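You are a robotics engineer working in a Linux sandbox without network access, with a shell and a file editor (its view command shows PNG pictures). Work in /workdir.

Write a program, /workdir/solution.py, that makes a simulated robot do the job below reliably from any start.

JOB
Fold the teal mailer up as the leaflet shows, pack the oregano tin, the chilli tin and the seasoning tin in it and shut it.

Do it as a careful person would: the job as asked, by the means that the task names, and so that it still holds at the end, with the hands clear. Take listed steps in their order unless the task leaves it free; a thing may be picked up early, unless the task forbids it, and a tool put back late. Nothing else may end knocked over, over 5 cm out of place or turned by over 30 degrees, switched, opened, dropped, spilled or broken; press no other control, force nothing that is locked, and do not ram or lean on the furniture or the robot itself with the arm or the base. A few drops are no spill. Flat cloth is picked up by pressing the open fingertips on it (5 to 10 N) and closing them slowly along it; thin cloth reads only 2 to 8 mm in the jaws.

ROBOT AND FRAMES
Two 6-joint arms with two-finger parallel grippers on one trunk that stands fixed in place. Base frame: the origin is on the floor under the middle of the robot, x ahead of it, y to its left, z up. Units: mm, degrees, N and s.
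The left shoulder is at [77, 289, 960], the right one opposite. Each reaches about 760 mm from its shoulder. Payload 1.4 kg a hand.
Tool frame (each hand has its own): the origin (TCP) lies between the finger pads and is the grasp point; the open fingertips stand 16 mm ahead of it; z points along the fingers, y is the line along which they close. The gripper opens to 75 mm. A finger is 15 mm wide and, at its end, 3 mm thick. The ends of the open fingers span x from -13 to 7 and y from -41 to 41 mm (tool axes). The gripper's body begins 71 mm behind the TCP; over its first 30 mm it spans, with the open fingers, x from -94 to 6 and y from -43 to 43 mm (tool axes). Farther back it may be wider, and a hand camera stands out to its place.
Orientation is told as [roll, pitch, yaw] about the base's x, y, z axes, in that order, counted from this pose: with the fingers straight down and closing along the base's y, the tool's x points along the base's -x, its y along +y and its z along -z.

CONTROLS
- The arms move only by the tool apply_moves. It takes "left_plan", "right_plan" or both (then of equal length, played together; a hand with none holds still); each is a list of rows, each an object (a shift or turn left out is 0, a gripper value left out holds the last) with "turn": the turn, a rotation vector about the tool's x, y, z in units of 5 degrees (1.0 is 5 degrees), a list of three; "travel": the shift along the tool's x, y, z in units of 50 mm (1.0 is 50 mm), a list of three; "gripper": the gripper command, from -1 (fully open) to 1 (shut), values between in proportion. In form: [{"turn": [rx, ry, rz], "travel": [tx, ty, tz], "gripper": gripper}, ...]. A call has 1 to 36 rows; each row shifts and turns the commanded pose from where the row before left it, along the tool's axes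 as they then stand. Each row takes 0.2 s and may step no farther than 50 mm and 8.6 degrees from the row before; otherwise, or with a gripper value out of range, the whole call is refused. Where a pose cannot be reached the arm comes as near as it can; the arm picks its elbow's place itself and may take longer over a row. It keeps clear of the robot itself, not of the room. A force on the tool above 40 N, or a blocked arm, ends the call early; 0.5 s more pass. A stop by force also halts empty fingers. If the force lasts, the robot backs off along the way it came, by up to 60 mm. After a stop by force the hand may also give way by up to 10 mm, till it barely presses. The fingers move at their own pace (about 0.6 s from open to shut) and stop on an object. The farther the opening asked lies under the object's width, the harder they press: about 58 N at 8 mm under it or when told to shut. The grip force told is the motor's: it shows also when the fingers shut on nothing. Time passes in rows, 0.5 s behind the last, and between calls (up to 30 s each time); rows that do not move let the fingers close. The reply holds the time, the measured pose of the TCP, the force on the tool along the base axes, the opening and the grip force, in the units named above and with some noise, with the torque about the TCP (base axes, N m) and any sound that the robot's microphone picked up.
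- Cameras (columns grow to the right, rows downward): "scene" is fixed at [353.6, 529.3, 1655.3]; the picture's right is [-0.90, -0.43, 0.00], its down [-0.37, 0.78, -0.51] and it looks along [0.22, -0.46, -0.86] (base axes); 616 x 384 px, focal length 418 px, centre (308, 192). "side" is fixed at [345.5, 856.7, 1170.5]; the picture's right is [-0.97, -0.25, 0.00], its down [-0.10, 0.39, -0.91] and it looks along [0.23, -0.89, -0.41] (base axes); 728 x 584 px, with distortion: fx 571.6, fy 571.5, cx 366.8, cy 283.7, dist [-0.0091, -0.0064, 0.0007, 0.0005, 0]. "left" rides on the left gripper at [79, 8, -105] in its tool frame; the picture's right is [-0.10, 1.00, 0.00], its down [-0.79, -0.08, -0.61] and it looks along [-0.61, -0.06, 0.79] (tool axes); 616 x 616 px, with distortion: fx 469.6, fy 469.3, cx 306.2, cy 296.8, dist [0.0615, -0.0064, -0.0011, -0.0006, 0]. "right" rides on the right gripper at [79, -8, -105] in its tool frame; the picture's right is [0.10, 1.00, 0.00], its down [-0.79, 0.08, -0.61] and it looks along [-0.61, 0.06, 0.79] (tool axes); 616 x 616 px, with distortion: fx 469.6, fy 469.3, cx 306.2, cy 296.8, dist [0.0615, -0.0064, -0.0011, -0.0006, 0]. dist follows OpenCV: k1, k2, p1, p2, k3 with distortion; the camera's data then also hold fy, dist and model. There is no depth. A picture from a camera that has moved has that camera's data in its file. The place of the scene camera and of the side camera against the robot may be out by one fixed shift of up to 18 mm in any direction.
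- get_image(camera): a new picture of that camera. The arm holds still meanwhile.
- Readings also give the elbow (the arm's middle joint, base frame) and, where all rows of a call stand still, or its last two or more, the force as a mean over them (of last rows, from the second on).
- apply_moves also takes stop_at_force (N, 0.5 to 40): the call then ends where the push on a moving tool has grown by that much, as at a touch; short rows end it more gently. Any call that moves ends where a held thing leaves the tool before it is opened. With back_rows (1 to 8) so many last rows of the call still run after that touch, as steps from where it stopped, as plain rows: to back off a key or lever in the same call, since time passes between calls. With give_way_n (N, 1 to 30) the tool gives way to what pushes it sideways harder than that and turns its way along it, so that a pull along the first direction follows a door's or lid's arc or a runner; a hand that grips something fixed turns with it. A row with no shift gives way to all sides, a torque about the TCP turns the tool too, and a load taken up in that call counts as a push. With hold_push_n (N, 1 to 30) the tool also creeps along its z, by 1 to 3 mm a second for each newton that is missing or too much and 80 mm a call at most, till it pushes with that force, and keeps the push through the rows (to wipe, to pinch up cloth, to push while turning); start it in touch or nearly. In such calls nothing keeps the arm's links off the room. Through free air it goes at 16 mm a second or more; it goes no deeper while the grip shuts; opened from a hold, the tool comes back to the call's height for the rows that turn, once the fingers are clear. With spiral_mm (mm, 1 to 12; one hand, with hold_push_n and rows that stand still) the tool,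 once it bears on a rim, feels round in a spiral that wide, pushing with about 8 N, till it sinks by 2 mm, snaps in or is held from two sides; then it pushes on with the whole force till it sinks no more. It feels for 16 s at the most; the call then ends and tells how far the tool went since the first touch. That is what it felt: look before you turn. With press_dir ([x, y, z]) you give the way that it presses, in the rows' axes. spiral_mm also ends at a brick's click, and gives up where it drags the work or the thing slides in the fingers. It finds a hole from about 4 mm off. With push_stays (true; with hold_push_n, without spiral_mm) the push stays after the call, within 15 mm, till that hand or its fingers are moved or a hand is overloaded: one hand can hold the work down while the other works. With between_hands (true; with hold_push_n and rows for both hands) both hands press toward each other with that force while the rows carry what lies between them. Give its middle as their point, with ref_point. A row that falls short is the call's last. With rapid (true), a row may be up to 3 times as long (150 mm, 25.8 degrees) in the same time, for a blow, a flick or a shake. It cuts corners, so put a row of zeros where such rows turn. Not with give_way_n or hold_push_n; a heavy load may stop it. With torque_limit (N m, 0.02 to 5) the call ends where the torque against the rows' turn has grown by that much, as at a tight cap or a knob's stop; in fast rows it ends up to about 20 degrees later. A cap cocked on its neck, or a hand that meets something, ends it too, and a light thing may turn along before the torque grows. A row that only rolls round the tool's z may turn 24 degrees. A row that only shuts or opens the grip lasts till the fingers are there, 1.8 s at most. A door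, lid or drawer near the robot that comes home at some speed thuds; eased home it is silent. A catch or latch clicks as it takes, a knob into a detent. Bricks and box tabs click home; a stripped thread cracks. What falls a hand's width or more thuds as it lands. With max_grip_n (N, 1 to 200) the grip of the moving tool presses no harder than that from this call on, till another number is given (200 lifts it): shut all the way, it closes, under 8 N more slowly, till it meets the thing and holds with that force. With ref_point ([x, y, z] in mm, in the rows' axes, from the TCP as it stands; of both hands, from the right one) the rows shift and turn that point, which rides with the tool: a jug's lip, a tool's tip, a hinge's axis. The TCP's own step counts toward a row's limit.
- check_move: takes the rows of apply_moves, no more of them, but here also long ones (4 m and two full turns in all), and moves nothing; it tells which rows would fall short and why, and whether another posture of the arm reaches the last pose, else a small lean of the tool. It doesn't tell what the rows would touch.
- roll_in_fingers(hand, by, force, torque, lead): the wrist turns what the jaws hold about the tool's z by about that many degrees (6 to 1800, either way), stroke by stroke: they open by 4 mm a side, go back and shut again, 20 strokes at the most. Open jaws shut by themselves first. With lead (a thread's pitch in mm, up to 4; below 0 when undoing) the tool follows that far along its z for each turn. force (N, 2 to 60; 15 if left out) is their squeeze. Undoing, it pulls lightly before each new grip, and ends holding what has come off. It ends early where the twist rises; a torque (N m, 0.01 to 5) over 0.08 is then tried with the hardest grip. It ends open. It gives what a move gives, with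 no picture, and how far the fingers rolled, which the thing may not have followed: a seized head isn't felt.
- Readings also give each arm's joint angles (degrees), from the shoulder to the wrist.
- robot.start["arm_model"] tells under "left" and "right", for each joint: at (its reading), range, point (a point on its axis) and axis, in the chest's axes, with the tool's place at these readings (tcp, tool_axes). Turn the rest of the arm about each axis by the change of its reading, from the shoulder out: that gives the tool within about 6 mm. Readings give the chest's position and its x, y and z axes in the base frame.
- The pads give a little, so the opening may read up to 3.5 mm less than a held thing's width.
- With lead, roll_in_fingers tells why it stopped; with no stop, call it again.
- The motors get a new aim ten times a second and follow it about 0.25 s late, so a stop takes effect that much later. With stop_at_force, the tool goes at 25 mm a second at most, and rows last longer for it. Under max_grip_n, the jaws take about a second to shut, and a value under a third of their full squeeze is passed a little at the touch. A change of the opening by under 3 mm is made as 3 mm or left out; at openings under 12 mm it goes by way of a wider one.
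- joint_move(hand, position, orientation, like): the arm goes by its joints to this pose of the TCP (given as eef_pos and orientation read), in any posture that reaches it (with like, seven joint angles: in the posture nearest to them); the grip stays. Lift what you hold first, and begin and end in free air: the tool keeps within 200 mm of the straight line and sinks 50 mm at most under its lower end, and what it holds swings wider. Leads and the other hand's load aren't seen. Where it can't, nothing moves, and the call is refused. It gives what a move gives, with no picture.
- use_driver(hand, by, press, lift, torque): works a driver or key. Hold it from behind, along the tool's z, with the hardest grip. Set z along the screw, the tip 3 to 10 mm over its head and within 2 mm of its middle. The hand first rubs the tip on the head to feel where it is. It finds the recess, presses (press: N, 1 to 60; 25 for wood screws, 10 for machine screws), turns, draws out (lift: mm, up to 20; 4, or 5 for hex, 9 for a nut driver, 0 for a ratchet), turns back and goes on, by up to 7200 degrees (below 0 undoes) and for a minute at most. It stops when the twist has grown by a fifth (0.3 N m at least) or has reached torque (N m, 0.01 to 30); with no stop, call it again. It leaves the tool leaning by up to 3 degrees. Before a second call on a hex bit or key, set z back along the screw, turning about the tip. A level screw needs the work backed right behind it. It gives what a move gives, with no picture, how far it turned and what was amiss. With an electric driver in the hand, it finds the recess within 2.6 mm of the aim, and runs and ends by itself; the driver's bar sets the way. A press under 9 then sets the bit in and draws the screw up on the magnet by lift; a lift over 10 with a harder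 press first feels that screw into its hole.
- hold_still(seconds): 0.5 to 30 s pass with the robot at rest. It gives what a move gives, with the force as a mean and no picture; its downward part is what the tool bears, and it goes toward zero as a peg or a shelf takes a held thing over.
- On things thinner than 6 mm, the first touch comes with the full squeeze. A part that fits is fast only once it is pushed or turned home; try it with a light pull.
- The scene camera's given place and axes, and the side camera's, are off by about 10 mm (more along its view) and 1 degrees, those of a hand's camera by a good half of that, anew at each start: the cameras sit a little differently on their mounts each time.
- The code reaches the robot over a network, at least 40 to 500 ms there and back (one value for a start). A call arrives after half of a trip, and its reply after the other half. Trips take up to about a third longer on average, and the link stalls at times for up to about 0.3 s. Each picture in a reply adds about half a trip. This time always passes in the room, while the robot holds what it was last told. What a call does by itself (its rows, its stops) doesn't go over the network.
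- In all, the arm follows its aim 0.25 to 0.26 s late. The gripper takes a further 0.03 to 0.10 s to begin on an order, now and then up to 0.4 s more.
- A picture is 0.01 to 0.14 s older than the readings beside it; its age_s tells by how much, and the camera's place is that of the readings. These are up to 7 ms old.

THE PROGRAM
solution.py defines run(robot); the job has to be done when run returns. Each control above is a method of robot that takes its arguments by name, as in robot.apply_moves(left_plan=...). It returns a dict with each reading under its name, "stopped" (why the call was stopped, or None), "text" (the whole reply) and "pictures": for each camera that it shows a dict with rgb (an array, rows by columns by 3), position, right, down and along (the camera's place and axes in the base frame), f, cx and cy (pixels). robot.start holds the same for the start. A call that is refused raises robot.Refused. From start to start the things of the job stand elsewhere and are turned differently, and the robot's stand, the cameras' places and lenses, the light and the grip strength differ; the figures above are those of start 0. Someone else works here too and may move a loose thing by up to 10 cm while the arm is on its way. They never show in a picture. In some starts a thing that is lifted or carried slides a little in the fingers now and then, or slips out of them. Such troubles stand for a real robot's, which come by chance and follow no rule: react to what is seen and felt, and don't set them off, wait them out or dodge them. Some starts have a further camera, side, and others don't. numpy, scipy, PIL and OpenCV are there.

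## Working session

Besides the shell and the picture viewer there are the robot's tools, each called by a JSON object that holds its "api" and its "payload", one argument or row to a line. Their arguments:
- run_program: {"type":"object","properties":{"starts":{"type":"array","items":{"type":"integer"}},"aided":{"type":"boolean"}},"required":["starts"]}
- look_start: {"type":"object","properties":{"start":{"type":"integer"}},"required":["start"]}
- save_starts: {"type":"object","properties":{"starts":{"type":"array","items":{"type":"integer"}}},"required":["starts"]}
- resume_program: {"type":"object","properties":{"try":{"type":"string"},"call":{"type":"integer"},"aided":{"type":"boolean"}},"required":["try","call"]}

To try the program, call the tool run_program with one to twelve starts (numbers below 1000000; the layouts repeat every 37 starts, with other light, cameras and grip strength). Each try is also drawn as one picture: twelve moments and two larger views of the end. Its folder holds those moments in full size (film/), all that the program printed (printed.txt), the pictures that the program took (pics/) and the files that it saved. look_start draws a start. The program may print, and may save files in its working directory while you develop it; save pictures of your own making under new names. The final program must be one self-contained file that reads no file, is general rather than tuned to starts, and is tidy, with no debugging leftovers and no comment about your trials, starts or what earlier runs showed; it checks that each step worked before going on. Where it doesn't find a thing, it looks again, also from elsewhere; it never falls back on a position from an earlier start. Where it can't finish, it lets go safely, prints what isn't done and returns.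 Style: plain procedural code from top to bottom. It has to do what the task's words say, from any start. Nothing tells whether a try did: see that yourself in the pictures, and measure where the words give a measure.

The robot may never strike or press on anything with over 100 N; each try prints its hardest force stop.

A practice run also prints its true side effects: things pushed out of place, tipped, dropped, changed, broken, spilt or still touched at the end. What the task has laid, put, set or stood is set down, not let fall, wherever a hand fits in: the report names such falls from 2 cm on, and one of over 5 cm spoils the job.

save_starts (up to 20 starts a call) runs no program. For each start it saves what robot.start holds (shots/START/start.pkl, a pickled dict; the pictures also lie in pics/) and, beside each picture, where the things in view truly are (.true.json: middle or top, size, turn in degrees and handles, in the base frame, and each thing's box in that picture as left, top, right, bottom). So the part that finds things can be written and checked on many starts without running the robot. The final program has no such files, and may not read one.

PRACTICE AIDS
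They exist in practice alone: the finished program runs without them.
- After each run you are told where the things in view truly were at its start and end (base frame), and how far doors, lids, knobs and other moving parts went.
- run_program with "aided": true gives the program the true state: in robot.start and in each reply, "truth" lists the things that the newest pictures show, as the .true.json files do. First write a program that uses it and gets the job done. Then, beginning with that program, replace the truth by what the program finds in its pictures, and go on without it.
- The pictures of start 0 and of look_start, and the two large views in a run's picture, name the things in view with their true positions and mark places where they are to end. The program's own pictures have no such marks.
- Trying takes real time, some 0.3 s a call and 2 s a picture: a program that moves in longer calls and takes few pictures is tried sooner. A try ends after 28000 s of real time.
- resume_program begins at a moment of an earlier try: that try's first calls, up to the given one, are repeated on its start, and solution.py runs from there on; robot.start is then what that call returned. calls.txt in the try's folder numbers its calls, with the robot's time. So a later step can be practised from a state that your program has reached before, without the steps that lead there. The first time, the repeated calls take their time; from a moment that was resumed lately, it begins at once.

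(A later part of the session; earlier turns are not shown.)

{"api": "run_program", "payload": {
  "starts": [4,27,6],
  "aided": true
}}

```text
start 4: the program ran to its end; ended at 170 s after 90 calls; force stops 0; side effects: none; picture: runs/009_start4/film.png
truly, at the start (base frame, mm): teal mailer middle [411.0, 109.0, 741.0], turned -91.0 degrees; oregano tin middle [463.0, -213.0, 753.0], turned -61.0 degrees; teal mailer inside top [415.0, 109.0, 743.0], turned -91.0 degrees; chilli tin middle [535.0, -185.0, 753.0], turned -78.0 degrees; seasoning tin middle [608.0, -156.0, 753.0], turned -64.0 degrees; teal mailer front wall middle [321.0, 110.0, 741.0], turned to 0.0 degrees (shut 90.0, open 0.0); teal mailer right front ear middle [321.0, -11.0, 741.0], turned to -0.0 degrees (shut 90.0, open 0.0); teal mailer right outer wall middle [410.0, -21.0, 741.0], turned to -0.0 degrees (shut 90.0, open 0.0); teal mailer right inner wall middle [409.0, -90.0, 741.0], turned to 0.0 degrees (shut 90.0, open 0.0); teal mailer left front ear middle [324.0, 232.0, 741.0], turned to -0.0 degrees (shut 90.0, open 0.0); teal mailer right wall top middle [409.0, -55.0, 741.0], turned to 0.0 degrees (shut 90.0, open 0.0); narrow packing tray middle [535.0, -185.0, 745.0], turned -68.0 degrees; teal mailer back wall middle [502.0, 108.0, 741.0], turned to -0.0 degrees (shut 90.0, open 0.0); teal mailer left outer wall middle [413.0, 239.0, 741.0], turned to -0.0 degrees (shut 90.0, open 0.0); teal mailer right back ear middle [499.0, -13.0, 741.0], turned to 0.0 degrees (shut 90.0, open 0.0); teal mailer left wall top middle [413.0, 274.0, 741.0], turned to 0.0 degrees (shut 90.0, open 0.0)
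truly, at the end (base frame, mm): teal mailer middle [415.0, 124.0, 741.0], turned -92.0 degrees; oregano tin middle [463.0, -213.0, 753.0], turned -61.0 degrees; teal mailer inside top [419.0, 123.0, 743.0], turned -92.0 degrees; chilli tin middle [535.0, -185.0, 753.0], turned -78.0 degrees; seasoning tin middle [608.0, -156.0, 753.0], turned -64.0 degrees; teal mailer right outer wall middle [411.0, -6.0, 742.0], turned to 0.0 degrees (shut 90.0, open 0.0); teal mailer right wall top middle [410.0, -41.0, 742.0], turned to 0.0 degrees (shut 90.0, open 0.0); teal mailer right front ear middle [322.0, 5.0, 742.0], turned to 0.0 degrees (shut 90.0, open 0.0); teal mailer right inner wall middle [409.0, -76.0, 742.0], turned to 0.0 degrees (shut 90.0, open 0.0); teal mailer right back ear middle [500.0, -1.0, 742.0], turned to 0.0 degrees (shut 90.0, open 0.0); teal mailer front wall middle [325.0, 126.0, 742.0], turned to 0.0 degrees (shut 90.0, open 0.0); teal mailer back wall middle [506.0, 121.0, 741.0], turned to -0.0 degrees (shut 90.0, open 0.0); teal mailer right lid wing middle [592.0, 7.0, 742.0], turned to 0.0 degrees (shut 90.0, open 0.0); teal mailer left front ear middle [330.0, 248.0, 742.0], turned to 0.0 degrees (shut 90.0, open 0.0); teal mailer left inner wall middle [422.0, 323.0, 742.0], turned to -0.0 degrees (shut 90.0, open 0.0); teal mailer lid middle [595.0, 118.0, 741.0], turned to 0.0 degrees (shut 90.0, open 0.0)
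truly, parts that move: teal mailer front wall turns from 90 (shut) to 0 (open) degrees: 0 at the start, 0 to 0 on the way, 0 at the end; teal mailer right front ear turns from 90 (shut) to 0 (open) degrees: -0 at the start, -0 to -0 on the way, 0 at the end; teal mailer right outer wall turns from 90 (shut) to 0 (open) degrees: -0 at the start, -0 to -0 on the way, 0 at the end; teal mailer right inner wall turns from 90 (shut) to 0 (open) degrees: 0 at the start, 0 to 0 on the way, 0 at the end; teal mailer left front ear turns from 90 (shut) to 0 (open) degrees: -0 at the start, -0 to -0 on the way, 0 at the end; teal mailer right wall top turns from 90 (shut) to 0 (open) degrees: 0 at the start, 0 to 0 on the way, 0 at the end; teal mailer back wall turns from 90 (shut) to 0 (open) degrees: -0 at the start, -0 to -0 on the way, -0 at the end; teal mailer left outer wall turns from 90 (shut) to 0 (open) degrees: -0 at the start, -0 to -0 on the way, 0 at the end

start 27: the program ran to its end; ended at 159 s after 90 calls; force stops 0; side effects: none; picture: runs/009_start27/film.png
truly, at the start (base frame, mm): teal mailer middle [304.0, -9.0, 741.0], turned -100.0 degrees; oregano tin middle [495.0, -263.0, 753.0], turned 116.0 degrees; teal mailer inside top [308.0, -10.0, 743.0], turned -100.0 degrees; chilli tin middle [421.0, -288.0, 753.0], turned 99.0 degrees; seasoning tin middle [347.0, -313.0, 753.0], turned 113.0 degrees; teal mailer front wall middle [215.0, 6.0, 741.0], turned to 0.0 degrees (shut 90.0, open 0.0); teal mailer left front ear middle [237.0, 125.0, 741.0], turned to -0.0 degrees (shut 90.0, open 0.0); teal mailer left outer wall middle [326.0, 119.0, 741.0], turned to -0.0 degrees (shut 90.0, open 0.0); teal mailer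 back wall middle [394.0, -24.0, 741.0], turned to -0.0 degrees (shut 90.0, open 0.0); teal mailer left wall top middle [332.0, 153.0, 741.0], turned to 0.0 degrees (shut 90.0, open 0.0); narrow packing tray middle [421.0, -288.0, 745.0], turned 109.0 degrees; teal mailer left back ear middle [413.0, 95.0, 741.0], turned to 0.0 degrees (shut 90.0, open 0.0); teal mailer right front ear middle [196.0, -114.0, 741.0], turned to -0.0 degrees (shut 90.0, open 0.0); teal mailer right outer wall middle [283.0, -137.0, 741.0], turned to -0.0 degrees (shut 90.0, open 0.0); teal mailer left inner wall middle [338.0, 187.0, 741.0], turned to 0.0 degrees (shut 90.0, open 0.0); teal mailer right back ear middle [372.0, -144.0, 741.0], turned to 0.0 degrees (shut 90.0, open 0.0)
truly, at the end (base frame, mm): teal mailer middle [304.0, -9.0, 741.0], turned -100.0 degrees; oregano tin middle [495.0, -263.0, 753.0], turned 116.0 degrees; teal mailer inside top [308.0, -10.0, 743.0], turned -100.0 degrees; chilli tin middle [421.0, -288.0, 753.0], turned 99.0 degrees; seasoning tin middle [347.0, -313.0, 753.0], turned 113.0 degrees; teal mailer left outer wall middle [326.0, 119.0, 741.0], turned to -0.0 degrees (shut 90.0, open 0.0); teal mailer front wall middle [215.0, 6.0, 741.0], turned to 0.0 degrees (shut 90.0, open 0.0); teal mailer left front ear middle [237.0, 125.0, 741.0], turned to -0.0 degrees (shut 90.0, open 0.0); teal mailer left wall top middle [332.0, 153.0, 741.0], turned to 0.0 degrees (shut 90.0, open 0.0); teal mailer back wall middle [394.0, -24.0, 741.0], turned to -0.0 degrees (shut 90.0, open 0.0); teal mailer left back ear middle [413.0, 95.0, 741.0], turned to 0.0 degrees (shut 90.0, open 0.0); teal mailer left inner wall middle [338.0, 187.0, 741.0],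 turned to 0.0 degrees (shut 90.0, open 0.0); teal mailer right front ear middle [196.0, -114.0, 741.0], turned to -0.0 degrees (shut 90.0, open 0.0); teal mailer right outer wall middle [283.0, -137.0, 741.0], turned to -0.0 degrees (shut 90.0, open 0.0); teal mailer right back ear middle [372.0, -144.0, 741.0], turned to 0.0 degrees (shut 90.0, open 0.0); teal mailer left lid wing middle [500.0, 70.0, 741.0], turned to 0.0 degrees (shut 90.0, open 0.0)
truly, parts that move: teal mailer front wall turns from 90 (shut) to 0 (open) degrees: 0 at the start, 0 to 0 on the way, 0 at the end; teal mailer left front ear turns from 90 (shut) to 0 (open) degrees: -0 at the start, -0 to -0 on the way, -0 at the end; teal mailer left outer wall turns from 90 (shut) to 0 (open) degrees: -0 at the start, -0 to -0 on the way, -0 at the end; teal mailer back wall turns from 90 (shut) to 0 (open) degrees: -0 at the start, -0 to -0 on the way, -0 at the end; teal mailer left wall top turns from 90 (shut) to 0 (open) degrees: 0 at the start, 0 to 0 on the way, 0 at the end; teal mailer left back ear turns from 90 (shut) to 0 (open) degrees: 0 at the start, 0 to 0 on the way, 0 at the end; teal mailer right front ear turns from 90 (shut) to 0 (open) degrees: -0 at the start, -0 to -0 on the way, -0 at the end; teal mailer right outer wall turns from 90 (shut) to 0 (open) degrees: -0 at the start, -0 to -0 on the way, -0 at the end

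start 6: the program ran to its end; ended at 157 s after 90 calls; force stops 0; side effects: none; picture: runs/009_start6/film.png
truly, at the start (base frame, mm): teal mailer middle [449.0, 67.0, 741.0], turned -105.0 degrees; oregano tin middle [701.0, -291.0, 753.0], turned 63.0 degrees; teal mailer inside top [452.0, 66.0, 743.0], turned -105.0 degrees; chilli tin middle [637.0, -247.0, 753.0], turned 46.0 degrees; seasoning tin middle [572.0, -203.0, 753.0], turned 60.0 degrees; teal mailer front wall middle [361.0, 90.0, 741.0], turned to -0.0 degrees (shut 90.0, open 0.0); teal mailer right front ear middle [332.0, -28.0, 741.0], turned to -0.0 degrees (shut 90.0, open 0.0); teal mailer right inner wall middle [398.0, -126.0, 741.0], turned to 0.0 degrees (shut 90.0, open 0.0); teal mailer right wall top middle [407.0, -93.0, 741.0], turned to 0.0 degrees (shut 90.0, open 0.0); teal mailer right outer wall middle [416.0, -59.0, 741.0], turned to -0.0 degrees (shut 90.0, open 0.0); teal mailer left front ear middle [393.0, 207.0, 741.0], turned to -0.0 degrees (shut 90.0, open 0.0); teal mailer right back ear middle [504.0, -73.0, 741.0], turned to 0.0 degrees (shut 90.0, open 0.0); teal mailer left outer wall middle [482.0, 193.0, 741.0], turned to -0.0 degrees (shut 90.0, open 0.0); teal mailer back wall middle [536.0, 44.0, 741.0], turned to -0.0 degrees (shut 90.0, open 0.0); teal mailer left wall top middle [490.0, 226.0, 741.0], turned to 0.0 degrees (shut 90.0, open 0.0); teal mailer right lid wing middle [595.0, -86.0, 741.0], turned to 0.0 degrees (shut 90.0, open 0.0)
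truly, at the end (base frame, mm): teal mailer middle [449.0, 67.0, 741.0], turned -105.0 degrees; oregano tin middle [701.0, -291.0, 753.0], turned 63.0 degrees; teal mailer inside top [452.0, 66.0, 743.0], turned -105.0 degrees; chilli tin middle [637.0, -247.0, 753.0], turned 46.0 degrees; seasoning tin middle [572.0, -203.0, 753.0], turned 60.0 degrees; teal mailer right outer wall middle [416.0, -59.0, 741.0], turned to -0.0 degrees (shut 90.0, open 0.0); teal mailer right wall top middle [407.0, -93.0, 741.0], turned to 0.0 degrees (shut 90.0, open 0.0); teal mailer right front ear middle [332.0, -28.0, 741.0], turned to -0.0 degrees (shut 90.0, open 0.0); teal mailer right inner wall middle [398.0, -126.0, 741.0], turned to 0.0 degrees (shut 90.0, open 0.0); teal mailer right back ear middle [504.0, -73.0, 741.0], turned to 0.0 degrees (shut 90.0, open 0.0); teal mailer front wall middle [361.0, 90.0, 741.0], turned to -0.0 degrees (shut 90.0, open 0.0); teal mailer back wall middle [536.0, 44.0, 741.0], turned to -0.0 degrees (shut 90.0, open 0.0); teal mailer right lid wing middle [595.0, -86.0, 741.0], turned to 0.0 degrees (shut 90.0, open 0.0); teal mailer lid middle [622.0, 21.0, 741.0], turned to -0.0 degrees (shut 90.0, open 0.0); teal mailer left outer wall middle [482.0, 193.0, 741.0], turned to -0.0 degrees (shut 90.0, open 0.0); teal mailer left front ear middle [393.0, 207.0, 741.0], turned to -0.0 degrees (shut 90.0, open 0.0)
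truly, parts that move: teal mailer front wall turns from 90 (shut) to 0 (open) degrees: -0 at the start, -0 to -0 on the way, -0 at the end; teal mailer right front ear turns from 90 (shut) to 0 (open) degrees: -0 at the start, -0 to -0 on the way, -0 at the end; teal mailer right inner wall turns from 90 (shut) to 0 (open) degrees: 0 at the start, 0 to 0 on the way, 0 at the end; teal mailer right wall top turns from 90 (shut) to 0 (open) degrees: 0 at the start, 0 to 0 on the way, 0 at the end; teal mailer right outer wall turns from 90 (shut) to 0 (open) degrees: -0 at the start, -0 to -0 on the way, -0 at the end; teal mailer left front ear turns from 90 (shut) to 0 (open) degrees: -0 at the start, -0 to -0 on the way, -0 at the end; teal mailer right back ear turns from 90 (shut) to 0 (open) degrees: 0 at the start, 0 to 0 on the way, 0 at the end; teal mailer left outer wall turns from 90 (shut) to 0 (open) degrees: -0 at the start, -0 to -0 on the way, -0 at the end
```

```bash
cd /workdir; ls; ls runs; cat exp/lib0.py; cat exp/lib1.py
```

```text
exp
pics
runs
shots
solution.py
start0
tools
view
003_start4
004_start4
005_start4
006_start4
007_start4
008_start4
009_start27
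009_start4
009_start6
import numpy as np, cv2, json, pickle, time, os
from scipy.spatial.transform import Rotation as Rot
np.set_printoptions(precision=1, suppress=True, linewidth=200)
R0 = np.diag([-1., 1., -1.])
HANDS = ('left', 'right')
SIDE = {'left': 1, 'right': -1}
LIM = np.array([[-148, 173], [-88, 118], [2, 175], [-88, 88], [2, 178], [-118, 118]], float)
def A(*v): return np.array(v, float)
def unit(v): v = np.array(v, float); return v/np.linalg.norm(v)
def rot(axis, deg): return Rot.from_rotvec(unit(axis)*np.radians(deg)).as_matrix()
def Rx(a): return rot([1,0,0],a)
def Ry(a): return rot([0,1,0],a)
def Rz(a): return rot([0,0,1],a)
def rpy(o): return Rot.from_euler('xyz', o, degrees=True).as_matrix() @ R0
def to_rpy(R): return Rot.from_matrix(R @ R0).as_euler('xyz', degrees=True)
def ang(Ra, Rb): return np.degrees(Rot.from_matrix(Ra.T @ Rb).magnitude())
def pose_of(r, h): return np.array(r[h+'_eef_pos'], float), rpy(r[h+'_orientation'])
RH = np.array([[0,0,1],[0,1,0],[-1,0,0]], float)
def fk(h, q, full=False):
    s = SIDE[h]
    R = Rz(-s*q[0]); b = A(60, 300*s, 960)
    p0 = b + R @ A(20,0,0)
    R = R @ Ry(q[1]); p1 = p0 + R @ A(0,0,264)
    R = R @ Ry(q[2]-90); p2 = p1 + R @ A(245,0,60)
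    R = R @ Ry(q[3]); w = p2 + R @ A(74,0,0)
    R = R @ Rz(s*(q[4]-90)) @ Rx(-s*q[5]) @ RH
    p = w + R @ A(44,0,166.3)
    return (p, R, [p0,p1,p2,w]) if full else (p, R)
def ik(h, p, R):
    s = SIDE[h]
    w = p - R @ A(44,0,166.3) - A(60, 300*s, 960)
    a1 = np.degrees(np.arctan2(w[1], w[0]))
    M = Rz(-a1) @ R @ RH.T
    z = M[:,0]
    a5 = np.degrees(np.arcsin(np.clip(z[1],-1,1))); th = np.degrees(np.arctan2(-z[2], z[0]))
    N = Rz(-a5) @ Ry(-th) @ M
    a6 = np.degrees(np.arctan2(N[2,1], N[1,1]))
    r = np.hypot(w[0], w[1]) - 20 - 74*np.cos(np.radians(th)); hh = w[2] + 74*np.sin(np.radians(th))
    L1, L2 = 264., np.hypot(245,60); d = np.hypot(r, hh)
    c = (L1*L1 + d*d - L2*L2)/(2*L1*d); c2 = (d*d - L1*L1 - L2*L2)/(2*L1*L2)
    q2 = np.degrees(np.arctan2(r, hh) - np.arccos(np.clip(c,-1,1)))
    q3 = np.degrees(np.arccos(np.clip(c2,-1,1)) + np.arctan2(60,245))
    q = A(-s*a1, q2, q3, th - q2 - q3 + 90, 90 + s*a5, -s*a6)
    m = min((q - LIM[:,0]).min(), (LIM[:,1] - q).min(), (L1 + L2 - d)/1.0)
    return q, m
def joints_of(r, h): q = r[h+'_joint angles']; return np.array(q[:2]+q[3:])
def rows_to(p, R, p1, R1, step=30., dstep=7., n=None, g=None):
    rv = Rot.from_matrix(R.T @ R1).as_rotvec()
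    n = n or max(1, int(np.ceil(max(np.linalg.norm(p1-p)/step, np.degrees(np.linalg.norm(rv))/dstep))))
    rows = []
    Rk = R
    for k in range(n):
        row = {'travel': (Rk.T @ (p1-p)/n/50).tolist(), 'turn': (np.degrees(rv)/n/5).tolist()}
        if g is not None: row['gripper'] = g
        rows.append(row)
        Rk = Rk @ Rot.from_rotvec(rv/n).as_matrix()
    return rows
CAMP = {'left': A(79,8,-105), 'right': A(79,-8,-105)}
S = {}
LOG = open('log.txt','w')
def P(*a): print(*a,file=LOG,flush=True)
TIP = A(0.5,0,16)
def begin(robot):
    S['robot']=robot; S['r']=robot.start; S['cmd']={h:pose_of(robot.start,h) for h in HANDS}; S['T']={}; S['n']=0
    note(robot.start)
def note(r):
    for t in r.get('truth',[]): S['T'][t['name'].replace('teal mailer','').strip() or 'mailer']=dict(t,n=S['n'])
def short(n): return ''.join(w[0] for w in n.split()) if ' ' in n else n
def angles(all=False):
    m=S['T']['mailer']
    return 'M%s y%.0f t%.0f '%(np.array(m['centre']),m['yaw'],m['tilt'])+' '.join('%s%s%.0f'%(short(n),'=' if t['n']==S['n'] else '~',t['now']) for n,t in sorted(S['T'].items()) if 'now' in t and (all or abs(t['now'])>1.5))
def frame():
    m=S['T']['mailer']; o=A(m['centre'][0],m['centre'][1],740)
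    ax=[np.array(S['T'][n]['pivot'])[:2] for n in ('right outer wall','left outer wall') if n in S['T'] and S['T'][n]['n']==S['n']]
    yaw=m['yaw']
    if len(ax)==2: d=ax[0]-ax[1]; yaw=np.degrees(np.arctan2(d[1],d[0]))
    S['F']=(o,Rz(yaw))
def tool(z,x):
    z=unit(z); x=np.array(x,float); x=unit(x-z*(x@z)); return np.array([x,np.cross(z,x),z]).T
def world(p,R,at=TIP):
    o,F=S['F']; Rw=F@R; return o+F@np.array(p,float)-Rw@at, Rw
def local(h,at=TIP):
    o,F=S['F']; p,R=pose_of(S['r'],h); return F.T@(p+R@at-o)
def play(plans, tag='', step=25., dstep=6., **kw):
    """plans: hand -> list of (p,R,g) base-frame waypoints; hands are synchronised per waypoint"""
    rows={h:[] for h in plans}; cur={h:S['cmd'][h] for h in plans}; K=max(len(v) for v in plans.values()); mm=99
    for k in range(K):
        tg={h:plans[h][min(k,len(plans[h])-1)] for h in plans}
        n=max(max(len(rows_to(*cur[h],tg[h][0],tg[h][1],step,dstep)),tg[h][3] if len(tg[h])>3 else 1) for h in plans)
        for h in plans:
            rows[h]+=rows_to(*cur[h],tg[h][0],tg[h][1],n=n,g=tg[h][2]); cur[h]=tg[h][:2]; mm=min(mm,ik(h,*cur[h])[1])
    N=len(next(iter(rows.values()))); bad=''
    for i in range(0,N,36):
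        r=S['robot'].apply_moves(**{h+'_plan':rows[h][i:i+36] for h in plans},**kw); S['n']+=1; S['r']=r; note(r)
        bad=' '.join(l for l in r['text'].split('\n') if 'reach' in l or 'stopped' in l or 'sound' in l or 'heard' in l)
        if r['stopped'] or 'out of reach' in r['text']:
            for h in plans: cur[h]=pose_of(r,h)
            break
    S['cmd'].update(cur)
    P('#%d t%.0f'%(S['n'],r['time']),tag,'m%.0f'%mm,*['%s%s e%s F%s w%.0f'%(h[0].upper(),local(h),S['F'][1].T@(pose_of(r,h)[0]+pose_of(r,h)[1]@TIP-cur[h][0]-cur[h][1]@TIP),S['F'][1].T@np.array(r[h+'_force']),r[h+'_width']) for h in plans],'|',angles(),bad[:230])
    return r
def go(h,p,R,g=None,at=TIP,n=1,**k): return play({h:[(*world(p,R,at),g,n)]},**k)
def path(h,pts,at=TIP,**k): return play({h:[(*world(w[0],w[1],at),w[2] if len(w)>2 else None,w[3] if len(w)>3 else 1) for w in pts]},**k)
def pic(*cs):
    for c in cs:
        r=S['robot'].get_image(camera=c); S['n']+=1; note(r)
    P('#%d pic'%S['n'],cs,angles())
    return r['pictures'][c]
def lean(d,a): return unit(A(0,0,-1)*np.cos(np.radians(a))+unit(d)*np.sin(np.radians(a)))
DOWN=A(0,0,-1); X=A(1,0,0); Y=A(0,1,0); Z=A(0,0,1)
```

```bash
cd /workdir; cat exp/vis.py; cat exp/dbg.py; cat exp/e4.py; cat tools/last.sh tools/sheet.py tools/cam.py
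```

```text
from scipy.ndimage import map_coordinates
CARD = 2.9
TABLE = 740.

def mirrored(half):
    return half + [(-x, y) for x, y in reversed(half)]

# name: (parent, a point of the crease, crease axis, outline), in the flat blank's own frame
PANELS = {
    'floor': (None, (0, 0), (1, 0), [(98.3, -59), (98.3, 59), (-98.3, 59), (-98.3, -59)]),
    'front': ('floor', (0, -59), (-1, 0), mirrored([(4, -111.8), (8, -114.5), (11, -122), (95, -122), (95, -59)])),
    'back': ('floor', (0, 59), (1, 0), mirrored([(95, 59), (95, 122)])),
    'lid': ('back', (0, 122), (1, 0), mirrored([(87, 122), (87, 236.2)])),
    'tuck': ('lid', (0, 236.2), (1, 0), mirrored([(82, 236.2), (82, 272), (79.5, 282), (72, 289.5), (62, 292)])),
}
for _side, _s in (('R', 1), ('L', -1)):
    for _name, _parent, _x, _outline in (
            ('front ear', 'front', 95, [(95, -120), (125, -118), (150, -104), (150, -64), (148, -62), (95, -62)]),
            ('back ear', 'back', 95, [(95, 62), (148, 62), (150, 64), (150, 104), (125, 118), (95, 120)]),
            ('outer', 'floor', 98.3, [(98.3, -60), (161.4, -60), (161.4, 60), (98.3, 60)]),
            ('top', 'outer ' + _side, 161.4, [(161.4, -56.5), (168, -56.5), (168, 56.5), (161.4, 56.5)]),
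            ('inner', 'top ' + _side, 168, [(168, -56.3), (229.5, -53.5), (229.5, 53.5), (168, 56.3)]),
            ('wing', 'lid', 87, [(87, 124), (100, 127.5), (110, 133), (120, 142), (130, 155), (140.5, 173),
                                 (140.5, 209), (87, 227.5)])):
        PANELS[_name + ' ' + _side] = (_parent, (_s * _x, 0), (0, -_s), [(_s * x, y) for x, y in _outline][::_s])
SLOTS = [[(x - 2.2, y - 12), (x - 2.2, y + 12), (x + 2.2, y + 12), (x + 2.2, y - 12)]
         for x in (-91.7, 91.7) for y in (-31, 31)]


def edge_samples(name, spacing=5.):
    """Points along a panel's rim, their outward normals, and whether the rim is cut there or a crease."""
    creases = [(A(*v[1]), A(*v[2])) for k, v in PANELS.items() if v[0] and name in (k, v[0])]
    others = [np.float32(v[3]) for k, v in PANELS.items() if k == PANELS[name][0] or v[0] == name]
    points, normals, cut = [], [], []
    for loop in [PANELS[name][3]] + (SLOTS if name == 'floor' else []):
        for a, b in zip(np.array(loop, float), np.roll(np.array(loop, float), -1, 0)):
            count = max(1, int(np.linalg.norm(b - a) / spacing))
            normal = unit([b[1] - a[1], a[0] - b[0]])
            for k in range(count):
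                p = a + (b - a) * (k + .5) / count
                points.append([*p, 0])
                normals.append([*normal, 0])
                cut.append(all(cv2.pointPolygonTest(o, tuple(p + .4 * normal), False) < 0 for o in others))
    return np.array(points), np.array(normals), np.array(cut)


EDGES = {name: edge_samples(name) for name in PANELS}


def panel_poses(angles):
    """Each panel's turn and shift, from its middle plane in the flat blank to the mailer's frame."""
    poses = {}
    for name, (parent, point, axis, _) in PANELS.items():
        if parent is None:
            poses[name] = (np.eye(3), A(0, 0, CARD / 2))
        else:
            R, t = poses[parent]
            turn = cv2.Rodrigues(A(*axis, 0) * np.radians(angles.get(name, 0.)))[0]
            poses[name] = (R @ turn, t + R @ (A(*point, 0) - turn @ A(*point, 0)))
    return poses


def pixels(pic, P):
    """Pixels of points given in the camera's axes."""
    z = np.maximum(P[..., 2], 1.)
    x, y = P[..., 0] / z, P[..., 1] / z
    k1, k2, p1, p2, k3 = pic.get('dist', np.zeros(5))
    r2 = np.minimum(x * x + y * y, 2.)
    d = 1 + r2 * (k1 + r2 * (k2 + r2 * k3))
    u = x * d + 2 * p1 * x * y + p2 * (r2 + 2 * x * x)
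    v = y * d + 2 * p2 * x * y + p1 * (r2 + 2 * y * y)
    return np.stack([pic['f'] * u + pic['cx'], pic.get('fy', pic['f']) * v + pic['cy']], -1)


def rays(pic, uv):
    """Directions of pixels in the camera's axes."""
    K = np.array([[pic['f'], 0, pic['cx']], [0, pic.get('fy', pic['f']), pic['cy']], [0, 0, 1]])
    xy = cv2.undistortPoints(np.array(uv, float).reshape(-1, 1, 2), K, np.array(pic.get('dist', np.zeros(5)), float))
    return np.c_[xy.reshape(-1, 2), np.ones(len(xy))]


def camera_pose(pic):
    return np.array(pic['position'], float), Rot.from_matrix(np.array([pic['right'], pic['down'], pic['along']]).T).as_matrix()


def colours(pic):
    """Adds to a picture how teal each pixel is, and masks of the card and of the robot's dark parts."""
    if 'teal' not in pic:
        rgb = cv2.GaussianBlur(np.array(pic['rgb'], np.float32), (0, 0), .7)
        r, g, b = rgb[..., 0], rgb[..., 1], rgb[..., 2]
        pic['teal'] = np.minimum(g, b * 1.15) - r
        pic['light'] = g
        pic['card'] = (pic['teal'] > .27 * g + 3) & (b < 1.45 * g)
        grey = (rgb.max(2) - rgb.min(2) < .3 * g + 8) & ~pic['card']
        dark = grey & (g < .6 * np.percentile(g, 85))
        pic['robot'] = cv2.morphologyEx(dark.astype(np.uint8), cv2.MORPH_OPEN, np.ones((7, 7), np.uint8))
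    return pic


def first_hit(poses, eye, points):
    """For the rays from the eye through the points: how far along (1 is the point) they first meet card, and which panel."""
    best, which = np.full(len(points), np.inf), np.full(len(points), -1)
    for index, (name, (R, t)) in enumerate(poses.items()):
        e, d = (eye - t) @ R, (points - eye) @ R
        s = (np.sign(e[2]) * CARD / 2 - e[2]) / np.where(abs(d[:, 2]) < 1e-9, 1e-9, d[:, 2])
        x, y = e[0] + s * d[:, 0], e[1] + s * d[:, 1]
        inside = np.zeros(len(points), bool)
        outline = PANELS[name][3]
        for (x0, y0), (x1, y1) in zip(outline, outline[1:] + outline[:1]):
            if y0 != y1:
                inside ^= ((y0 > y) != (y1 > y)) & (x < x0 + (y - y0) * (x1 - x0) / (y1 - y0))
        hit = inside & (s > 0) & (s < best)
        best[hit], which[hit] = s[hit], index
    return best, which


def visible_edges(pic, eye, axes, angles):
    """Rim points of the faces that the camera sees, and where they and their outward normals fall in the picture."""
    poses = panel_poses(angles)
    local, index, world, out, cut, facing = [], [], [], [], [], []
    for k, (name, (R, t)) in enumerate(poses.items()):
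        p, n, c = EDGES[name]
        side = np.sign((eye - t) @ R[:, 2])
        p = p + A(0, 0, side * CARD / 2)
        w = p @ R.T + t
        local.append(p), index.append(np.full(len(p), k)), world.append(w), out.append(n @ R.T), cut.append(c)
        facing.append(abs((eye - w) @ R[:, 2]) / np.linalg.norm(eye - w, axis=1))
    local, index, world, out, cut, facing = map(np.concatenate, (local, index, world, out, cut, facing))
    along = np.cross(out, np.array([R[:, 2] for R, _ in poses.values()])[index])
    C = (world - eye) @ axes
    uv = pixels(pic, C)
    tangent = pixels(pic, C + along @ axes) - uv
    normal = tangent[:, ::-1] * (1, -1) / np.maximum(np.linalg.norm(tangent, axis=1, keepdims=True), 1e-6)
    normal *= np.sign(((pixels(pic, C + out @ axes) - uv) * normal).sum(1))[:, None]
    h, w = pic['rgb'].shape[:2]
    keep = (C[:, 2] > 30) & (facing > .12) & (uv > 4).all(1) & (uv < (w - 5, h - 5)).all(1)
    keep &= (abs(C[:, :2]) < 1.1 * C[:, 2:]).all(1) & (np.linalg.norm(tangent, axis=1) > .2 * pic['f'] / C[:, 2])
    local, index, world, out, cut, uv, normal, C = (a[keep] for a in (local, index, world, out, cut, uv, normal, C))
    shift = (np.c_[normal, np.zeros(len(uv))] * C[:, 2:] / pic['f']) @ axes.T
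    seen = (first_hit(poses, eye, world - 1.5 * shift)[1] == index) & (first_hit(poses, eye, world + 3 * shift)[0] > .97)
    behind = first_hit(poses, eye, world + (3 + 1.2 * CARD * pic['f'] / C[:, 2:]) * shift)[1] >= 0
    rim = ((eye - world) * out).sum(1) / np.linalg.norm(eye - world, axis=1) * CARD * pic['f'] / C[:, 2]
    use = seen & np.where(cut, ~behind | (rim > 1.), ~behind & (rim < 0))
    return {'local': local[use], 'index': index[use], 'uv': uv[use], 'normal': normal[use]}


def find_edges(pic, edges, reach):
    """For each rim point, how far along its normal the teal ends in the picture, and whether that was seen."""
    s = np.arange(-reach - 3, reach + 3.1, .5)
    at = edges['uv'][:, None] + s[None, :, None] * edges['normal'][:, None]
    take = lambda key, order: map_coordinates(pic[key], [at[..., 1], at[..., 0]], order=order, mode='nearest')
    teal, light, robot = take('teal', 1), take('light', 1), take('robot', 0)
    drop = teal[:, 4:-8] - teal[:, 8:-4]
    inner, level = teal[:, 1:-11], light[:, 1:-11]
    outer = np.minimum(teal[:, 9:-3], teal[:, 11:-1])
    good = (inner > .22 * level + 2) & (outer < .6 * inner) & (robot[:, 12:] == 0) & (robot[:, :-12] == 0) & (robot[:, 9:-3] == 0)
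    score = np.where(good, np.minimum(drop / np.maximum(inner, 1), .6) + .001 * drop, 0) * np.exp(-.5 * (s[6:-6] / reach) ** 2)
    k = score.argmax(1)
    rows = np.arange(len(k))
    found = score[rows, k] > .15
    window = np.clip(k[:, None] + 6 + np.arange(-5, 6), 0, len(s) - 1)
    profile = np.clip(teal[rows[:, None], window] / np.maximum(inner[rows, k], 1)[:, None], 0, 1)
    profile = np.minimum.accumulate(profile, axis=1)
    floor = profile[:, -1:]
    width = ((profile - floor) / np.maximum(1 - floor, .2)).sum(1)
    hidden = robot[:, len(s) // 2 - 6:len(s) // 2 + 7].any(1)
    return s[k + 6] + (width - 5.5) * .5, found, hidden


def fit_view(pic, eye, axes, angles, free={}, reaches=(20, 12, 7, 4, 3), pivot=None, spread=(12., 4.)):
    """Fits the camera's pose in the mailer's frame, and the angles of the free creases, to the card's edges."""
    colours(pic)
    pivot = eye if pivot is None else pivot
    names = list(free)
    sigma = np.r_[[spread[0]] * 3, [spread[1]] * 3, [free[n] for n in names]]

    def state(x):
        turn = cv2.Rodrigues(np.radians(x[3:6]))[0]
        return pivot + x[:3] + turn @ (eye - pivot), turn @ axes, {**angles, **{n: angles.get(n, 0.) + d for n, d in zip(names, x[6:])}}

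    def project(x, edges):
        e, ax, an = state(x)
        poses = list(panel_poses(an).values())
        R, t = np.array([p[0] for p in poses])[edges['index']], np.array([p[1] for p in poses])[edges['index']]
        return (pixels(pic, (np.einsum('nij,nj->ni', R, edges['local']) + t - e) @ ax) * edges['normal']).sum(1)

    x = np.zeros(len(sigma))
    for reach in reaches:
        edges = visible_edges(pic, *state(x))
        if len(edges['uv']) < 12:
            return None
        offset, found, hidden = find_edges(pic, edges, reach)
        base = project(x, edges)
        J = np.array([(project(x + .02 * d, edges) - base) / .02 for d in np.eye(len(x))]).T
        step = np.zeros(len(x))
        for scale in (.5, .35, .25, .2, .2):
            residual = offset - J @ step
            weight = found / (1 + (residual / (scale * reach)) ** 2) ** 2 / (1.5 + .15 * reach) ** 2
            H = J.T @ (J * weight[:, None]) + np.diag(sigma ** -2.)
            step = np.linalg.solve(H, J.T @ (weight * offset) - x / sigma ** 2)
        x = x + step
    e, ax, an = state(x)
    good = found & (abs(offset - J @ step) < 1.5)
    counts = {n: (int((good & (edges['index'] == k)).sum()), int(((good | ~hidden) & (edges['index'] == k)).sum())) for k, n in enumerate(PANELS)}
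    return {'eye': e, 'axes': ax, 'angles': an, 'cov': np.linalg.inv(H), 'good': int(good.sum()), 'seen': int((good | ~hidden).sum()),
            'counts': counts, 'x': x, 'edges': edges, 'offset': offset, 'ok': good, 'hidden': hidden}


def top_view(pic, eye, axes, layer, centre, half, cell, height, fill=0.):
    """A layer of the picture laid out on a level plane: rows run along y, columns along x."""
    steps = np.arange(-half, half + cell / 2, cell)
    x, y = np.meshgrid(centre[0] + steps, centre[1] + steps)
    C = (np.stack([x, y, np.full_like(x, height)], -1) - eye) @ axes
    uv = np.where((abs(C[..., :2]) < 1.1 * C[..., 2:]).all(-1)[..., None], pixels(pic, C), -9).astype(np.float32)
    return cv2.remap(np.float32(layer), uv[..., 0], uv[..., 1], cv2.INTER_LINEAR, borderValue=fill)


def match_blank(views, centre, reach, yaws, cell=5.):
    """The place and turn at which the flat blank's outline best covers the teal in the views."""
    half = int(320 / cell)
    evidence = 0
    for pic, eye, axes in views:
        rgb = np.float32(colours(pic)['rgb'])
        layer = pic['card'] * 1. - (rgb[..., 0] > rgb[..., 2] * 1.08 + 3) - .15 * (~pic['card'] & (pic['robot'] == 0))
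        evidence = evidence + top_view(pic, eye, axes, layer, centre, (half + int(reach / cell)) * cell, cell, TABLE + CARD)
    best = (-np.inf,)
    for yaw in yaws:
        shape = np.zeros((2 * half + 1,) * 2, np.uint8)
        for _, _, _, outline in PANELS.values():
            cv2.fillPoly(shape, [np.int32(np.round((np.array(outline) @ Rz(yaw)[:2, :2].T / cell + half) * 16))], 1, shift=4)
        ring = cv2.dilate(shape, np.ones((11, 11), np.uint8)) - shape
        score = cv2.matchTemplate(evidence, np.float32(shape), cv2.TM_CCORR) - cv2.matchTemplate(np.maximum(evidence, -.3), np.float32(ring), cv2.TM_CCORR)
        row, col = np.unravel_index(score.argmax(), score.shape)
        best = max(best, (score.max() / shape.sum(), centre[0] + (col - int(reach / cell)) * cell, centre[1] + (row - int(reach / cell)) * cell, yaw))
    return best
def overlay(pic, fit, text=''):
    im = np.ascontiguousarray(pic['rgb'][:, :, ::-1]).copy()
    if fit is not None:
        e = visible_edges(pic, fit['eye'], fit['axes'], fit['angles']); off, found, hidden = find_edges(pic, e, 3)
        for uv, o, f, hd in zip(e['uv'], off, found, hidden):
            col = (0,255,0) if f and abs(o)<1.5 else (255,128,0) if hd else (0,0,255)
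            cv2.circle(im, tuple(np.int32(uv*16)), 22, col, -1, cv2.LINE_AA, 4)
    cv2.putText(im, text, (4, im.shape[0]-8), 0, .55, (0,0,0), 3); cv2.putText(im, text, (4, im.shape[0]-8), 0, .55, (255,255,255), 1)
    return im
def run(robot):
    begin(robot); frame()
    rng=np.random.default_rng(1); data=[]
    for h in HANDS:
        s=SIDE[h]; other='right' if h=='left' else 'left'
        play({other:[(A(280,-s*380,930),rpy([0,0,0]),-1)]})
        k=0
        while k<22:
            p=A(rng.uniform(-130,130)-s*40,rng.uniform(-110,90),rng.uniform(25,130))
            z=lean(rot(Z,rng.uniform(-100,100))@unit(A(s*.8,.6,0)),rng.uniform(0,45))
            R=tool(z,rot(Z,rng.uniform(-80,80)-s*25)@-Y)
            pw,Rw=world(p,R)
            if ik(h,pw,Rw)[1]<12 or (pw+Rw@A(85,0,-100))[2]<800 or (pw+Rw@A(-95,0,-60))[2]<780: continue
            r=play({h:[(pw,Rw,-1 if k%2==0 else 1,5)]}); c=pic(h); k+=1
            data.append((h,{a:b for a,b in r.items() if a not in('truth','pictures')},c,S['F'],(pw,Rw)))
    pickle.dump(data,open('data.pkl','wb'))
#!/bin/bash
# usage: last.sh [cols] [width] [pattern] [tail]
D=$(ls -d /workdir/runs/* | sort -V | tail -1); echo $D
cut -c1-330 $D/log.txt | tail -${4:-60}; tail -8 $D/printed.txt | cut -c1-250
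python3 /workdir/tools/sheet.py /workdir/view/a.png ${1:-4} ${2:-480} $(ls $D/pics/${3:-*}.png | grep -v '/000_' | tail -${5:-16})
import sys, cv2, numpy as np
def sheet(files, out, cols=4, w=480, labels=None):
    ims=[]
    for i,f in enumerate(files):
        im=cv2.imread(f) if isinstance(f,str) else f
        h=int(im.shape[0]*w/im.shape[1]); im=cv2.resize(im,(w,h),interpolation=cv2.INTER_AREA if w<im.shape[1] else cv2.INTER_CUBIC)
        lab=labels[i] if labels else (f[-28:] if isinstance(f,str) else str(i))
        cv2.putText(im,lab,(4,14),0,0.45,(0,0,0),3);cv2.putText(im,lab,(4,14),0,0.45,(0,255,255),1)
        ims.append(im)
    H=max(i.shape[0] for i in ims)
    rows=(len(ims)+cols-1)//cols
    S=np.zeros((rows*H,cols*w,3),np.uint8)
    for i,im in enumerate(ims):
        S[(i//cols)*H:(i//cols)*H+im.shape[0],(i%cols)*w:(i%cols+1)*w]=im
    cv2.imwrite(out,S)
if __name__=='__main__':
    sheet(sys.argv[4:],sys.argv[1],int(sys.argv[2]),int(sys.argv[3]))
import json, cv2, numpy as np
def load(path):
    c=json.load(open(path.replace('.png','.json'))); c={k:(np.array(v) if isinstance(v,list) else v) for k,v in c.items()}
    c['rgb']=cv2.imread(path)[:,:,::-1].copy(); return c
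def proj(c,P):
    P=np.asarray(P,float); X=(P-c['position'])@np.array([c['right'],c['down'],c['along']]).T
    x=X[...,0]/X[...,2]; y=X[...,1]/X[...,2]
    if 'dist' in c:
        k1,k2,p1,p2,k3=c['dist']; r2=np.minimum(x*x+y*y,2.); d=1+k1*r2+k2*r2*r2+k3*r2**3
        x,y=x*d+2*p1*x*y+p2*(r2+2*x*x), y*d+p1*(r2+2*y*y)+2*p2*x*y
    return np.stack([c['f']*x+c['cx'],c.get('fy',c['f'])*y+c['cy']],-1)
def rect(c,o,u,v,ur,vr,s=4,grid=10):
    U,V=np.meshgrid(np.arange(ur[0],ur[1],1/s),np.arange(vr[1],vr[0],-1/s))
    uv=proj(c,np.array(o)+U[...,None]*np.array(u)+V[...,None]*np.array(v)).astype(np.float32)
    im=cv2.remap(c['rgb'][:,:,::-1].copy(),uv[...,0],uv[...,1],cv2.INTER_CUBIC)
    if grid:
        ov=im.copy()
        for a in range(int(np.ceil(ur[0]/grid))*grid,ur[1],grid):
            x=int((a-ur[0])*s); cv2.line(ov,(x,0),(x,im.shape[0]),(0,0,255) if a%(5*grid)==0 else (0,255,255),1)
        for a in range(int(np.ceil(vr[0]/grid))*grid,vr[1],grid):
            y=int((vr[1]-a)*s); cv2.line(ov,(0,y),(im.shape[1],y),(0,0,255) if a%(5*grid)==0 else (0,255,255),1)
        im=cv2.addWeighted(im,.7,ov,.3,0)
        for a in range(int(np.ceil(ur[0]/grid/2))*grid*2,ur[1],grid*2): cv2.putText(im,str(a),(int((a-ur[0])*s)-8,10),0,.35,(0,0,255),1)
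        for a in range(int(np.ceil(vr[0]/grid/2))*grid*2,vr[1],grid*2): cv2.putText(im,str(a),(0,int((vr[1]-a)*s)+4),0,.35,(0,0,255),1)
    return im
```

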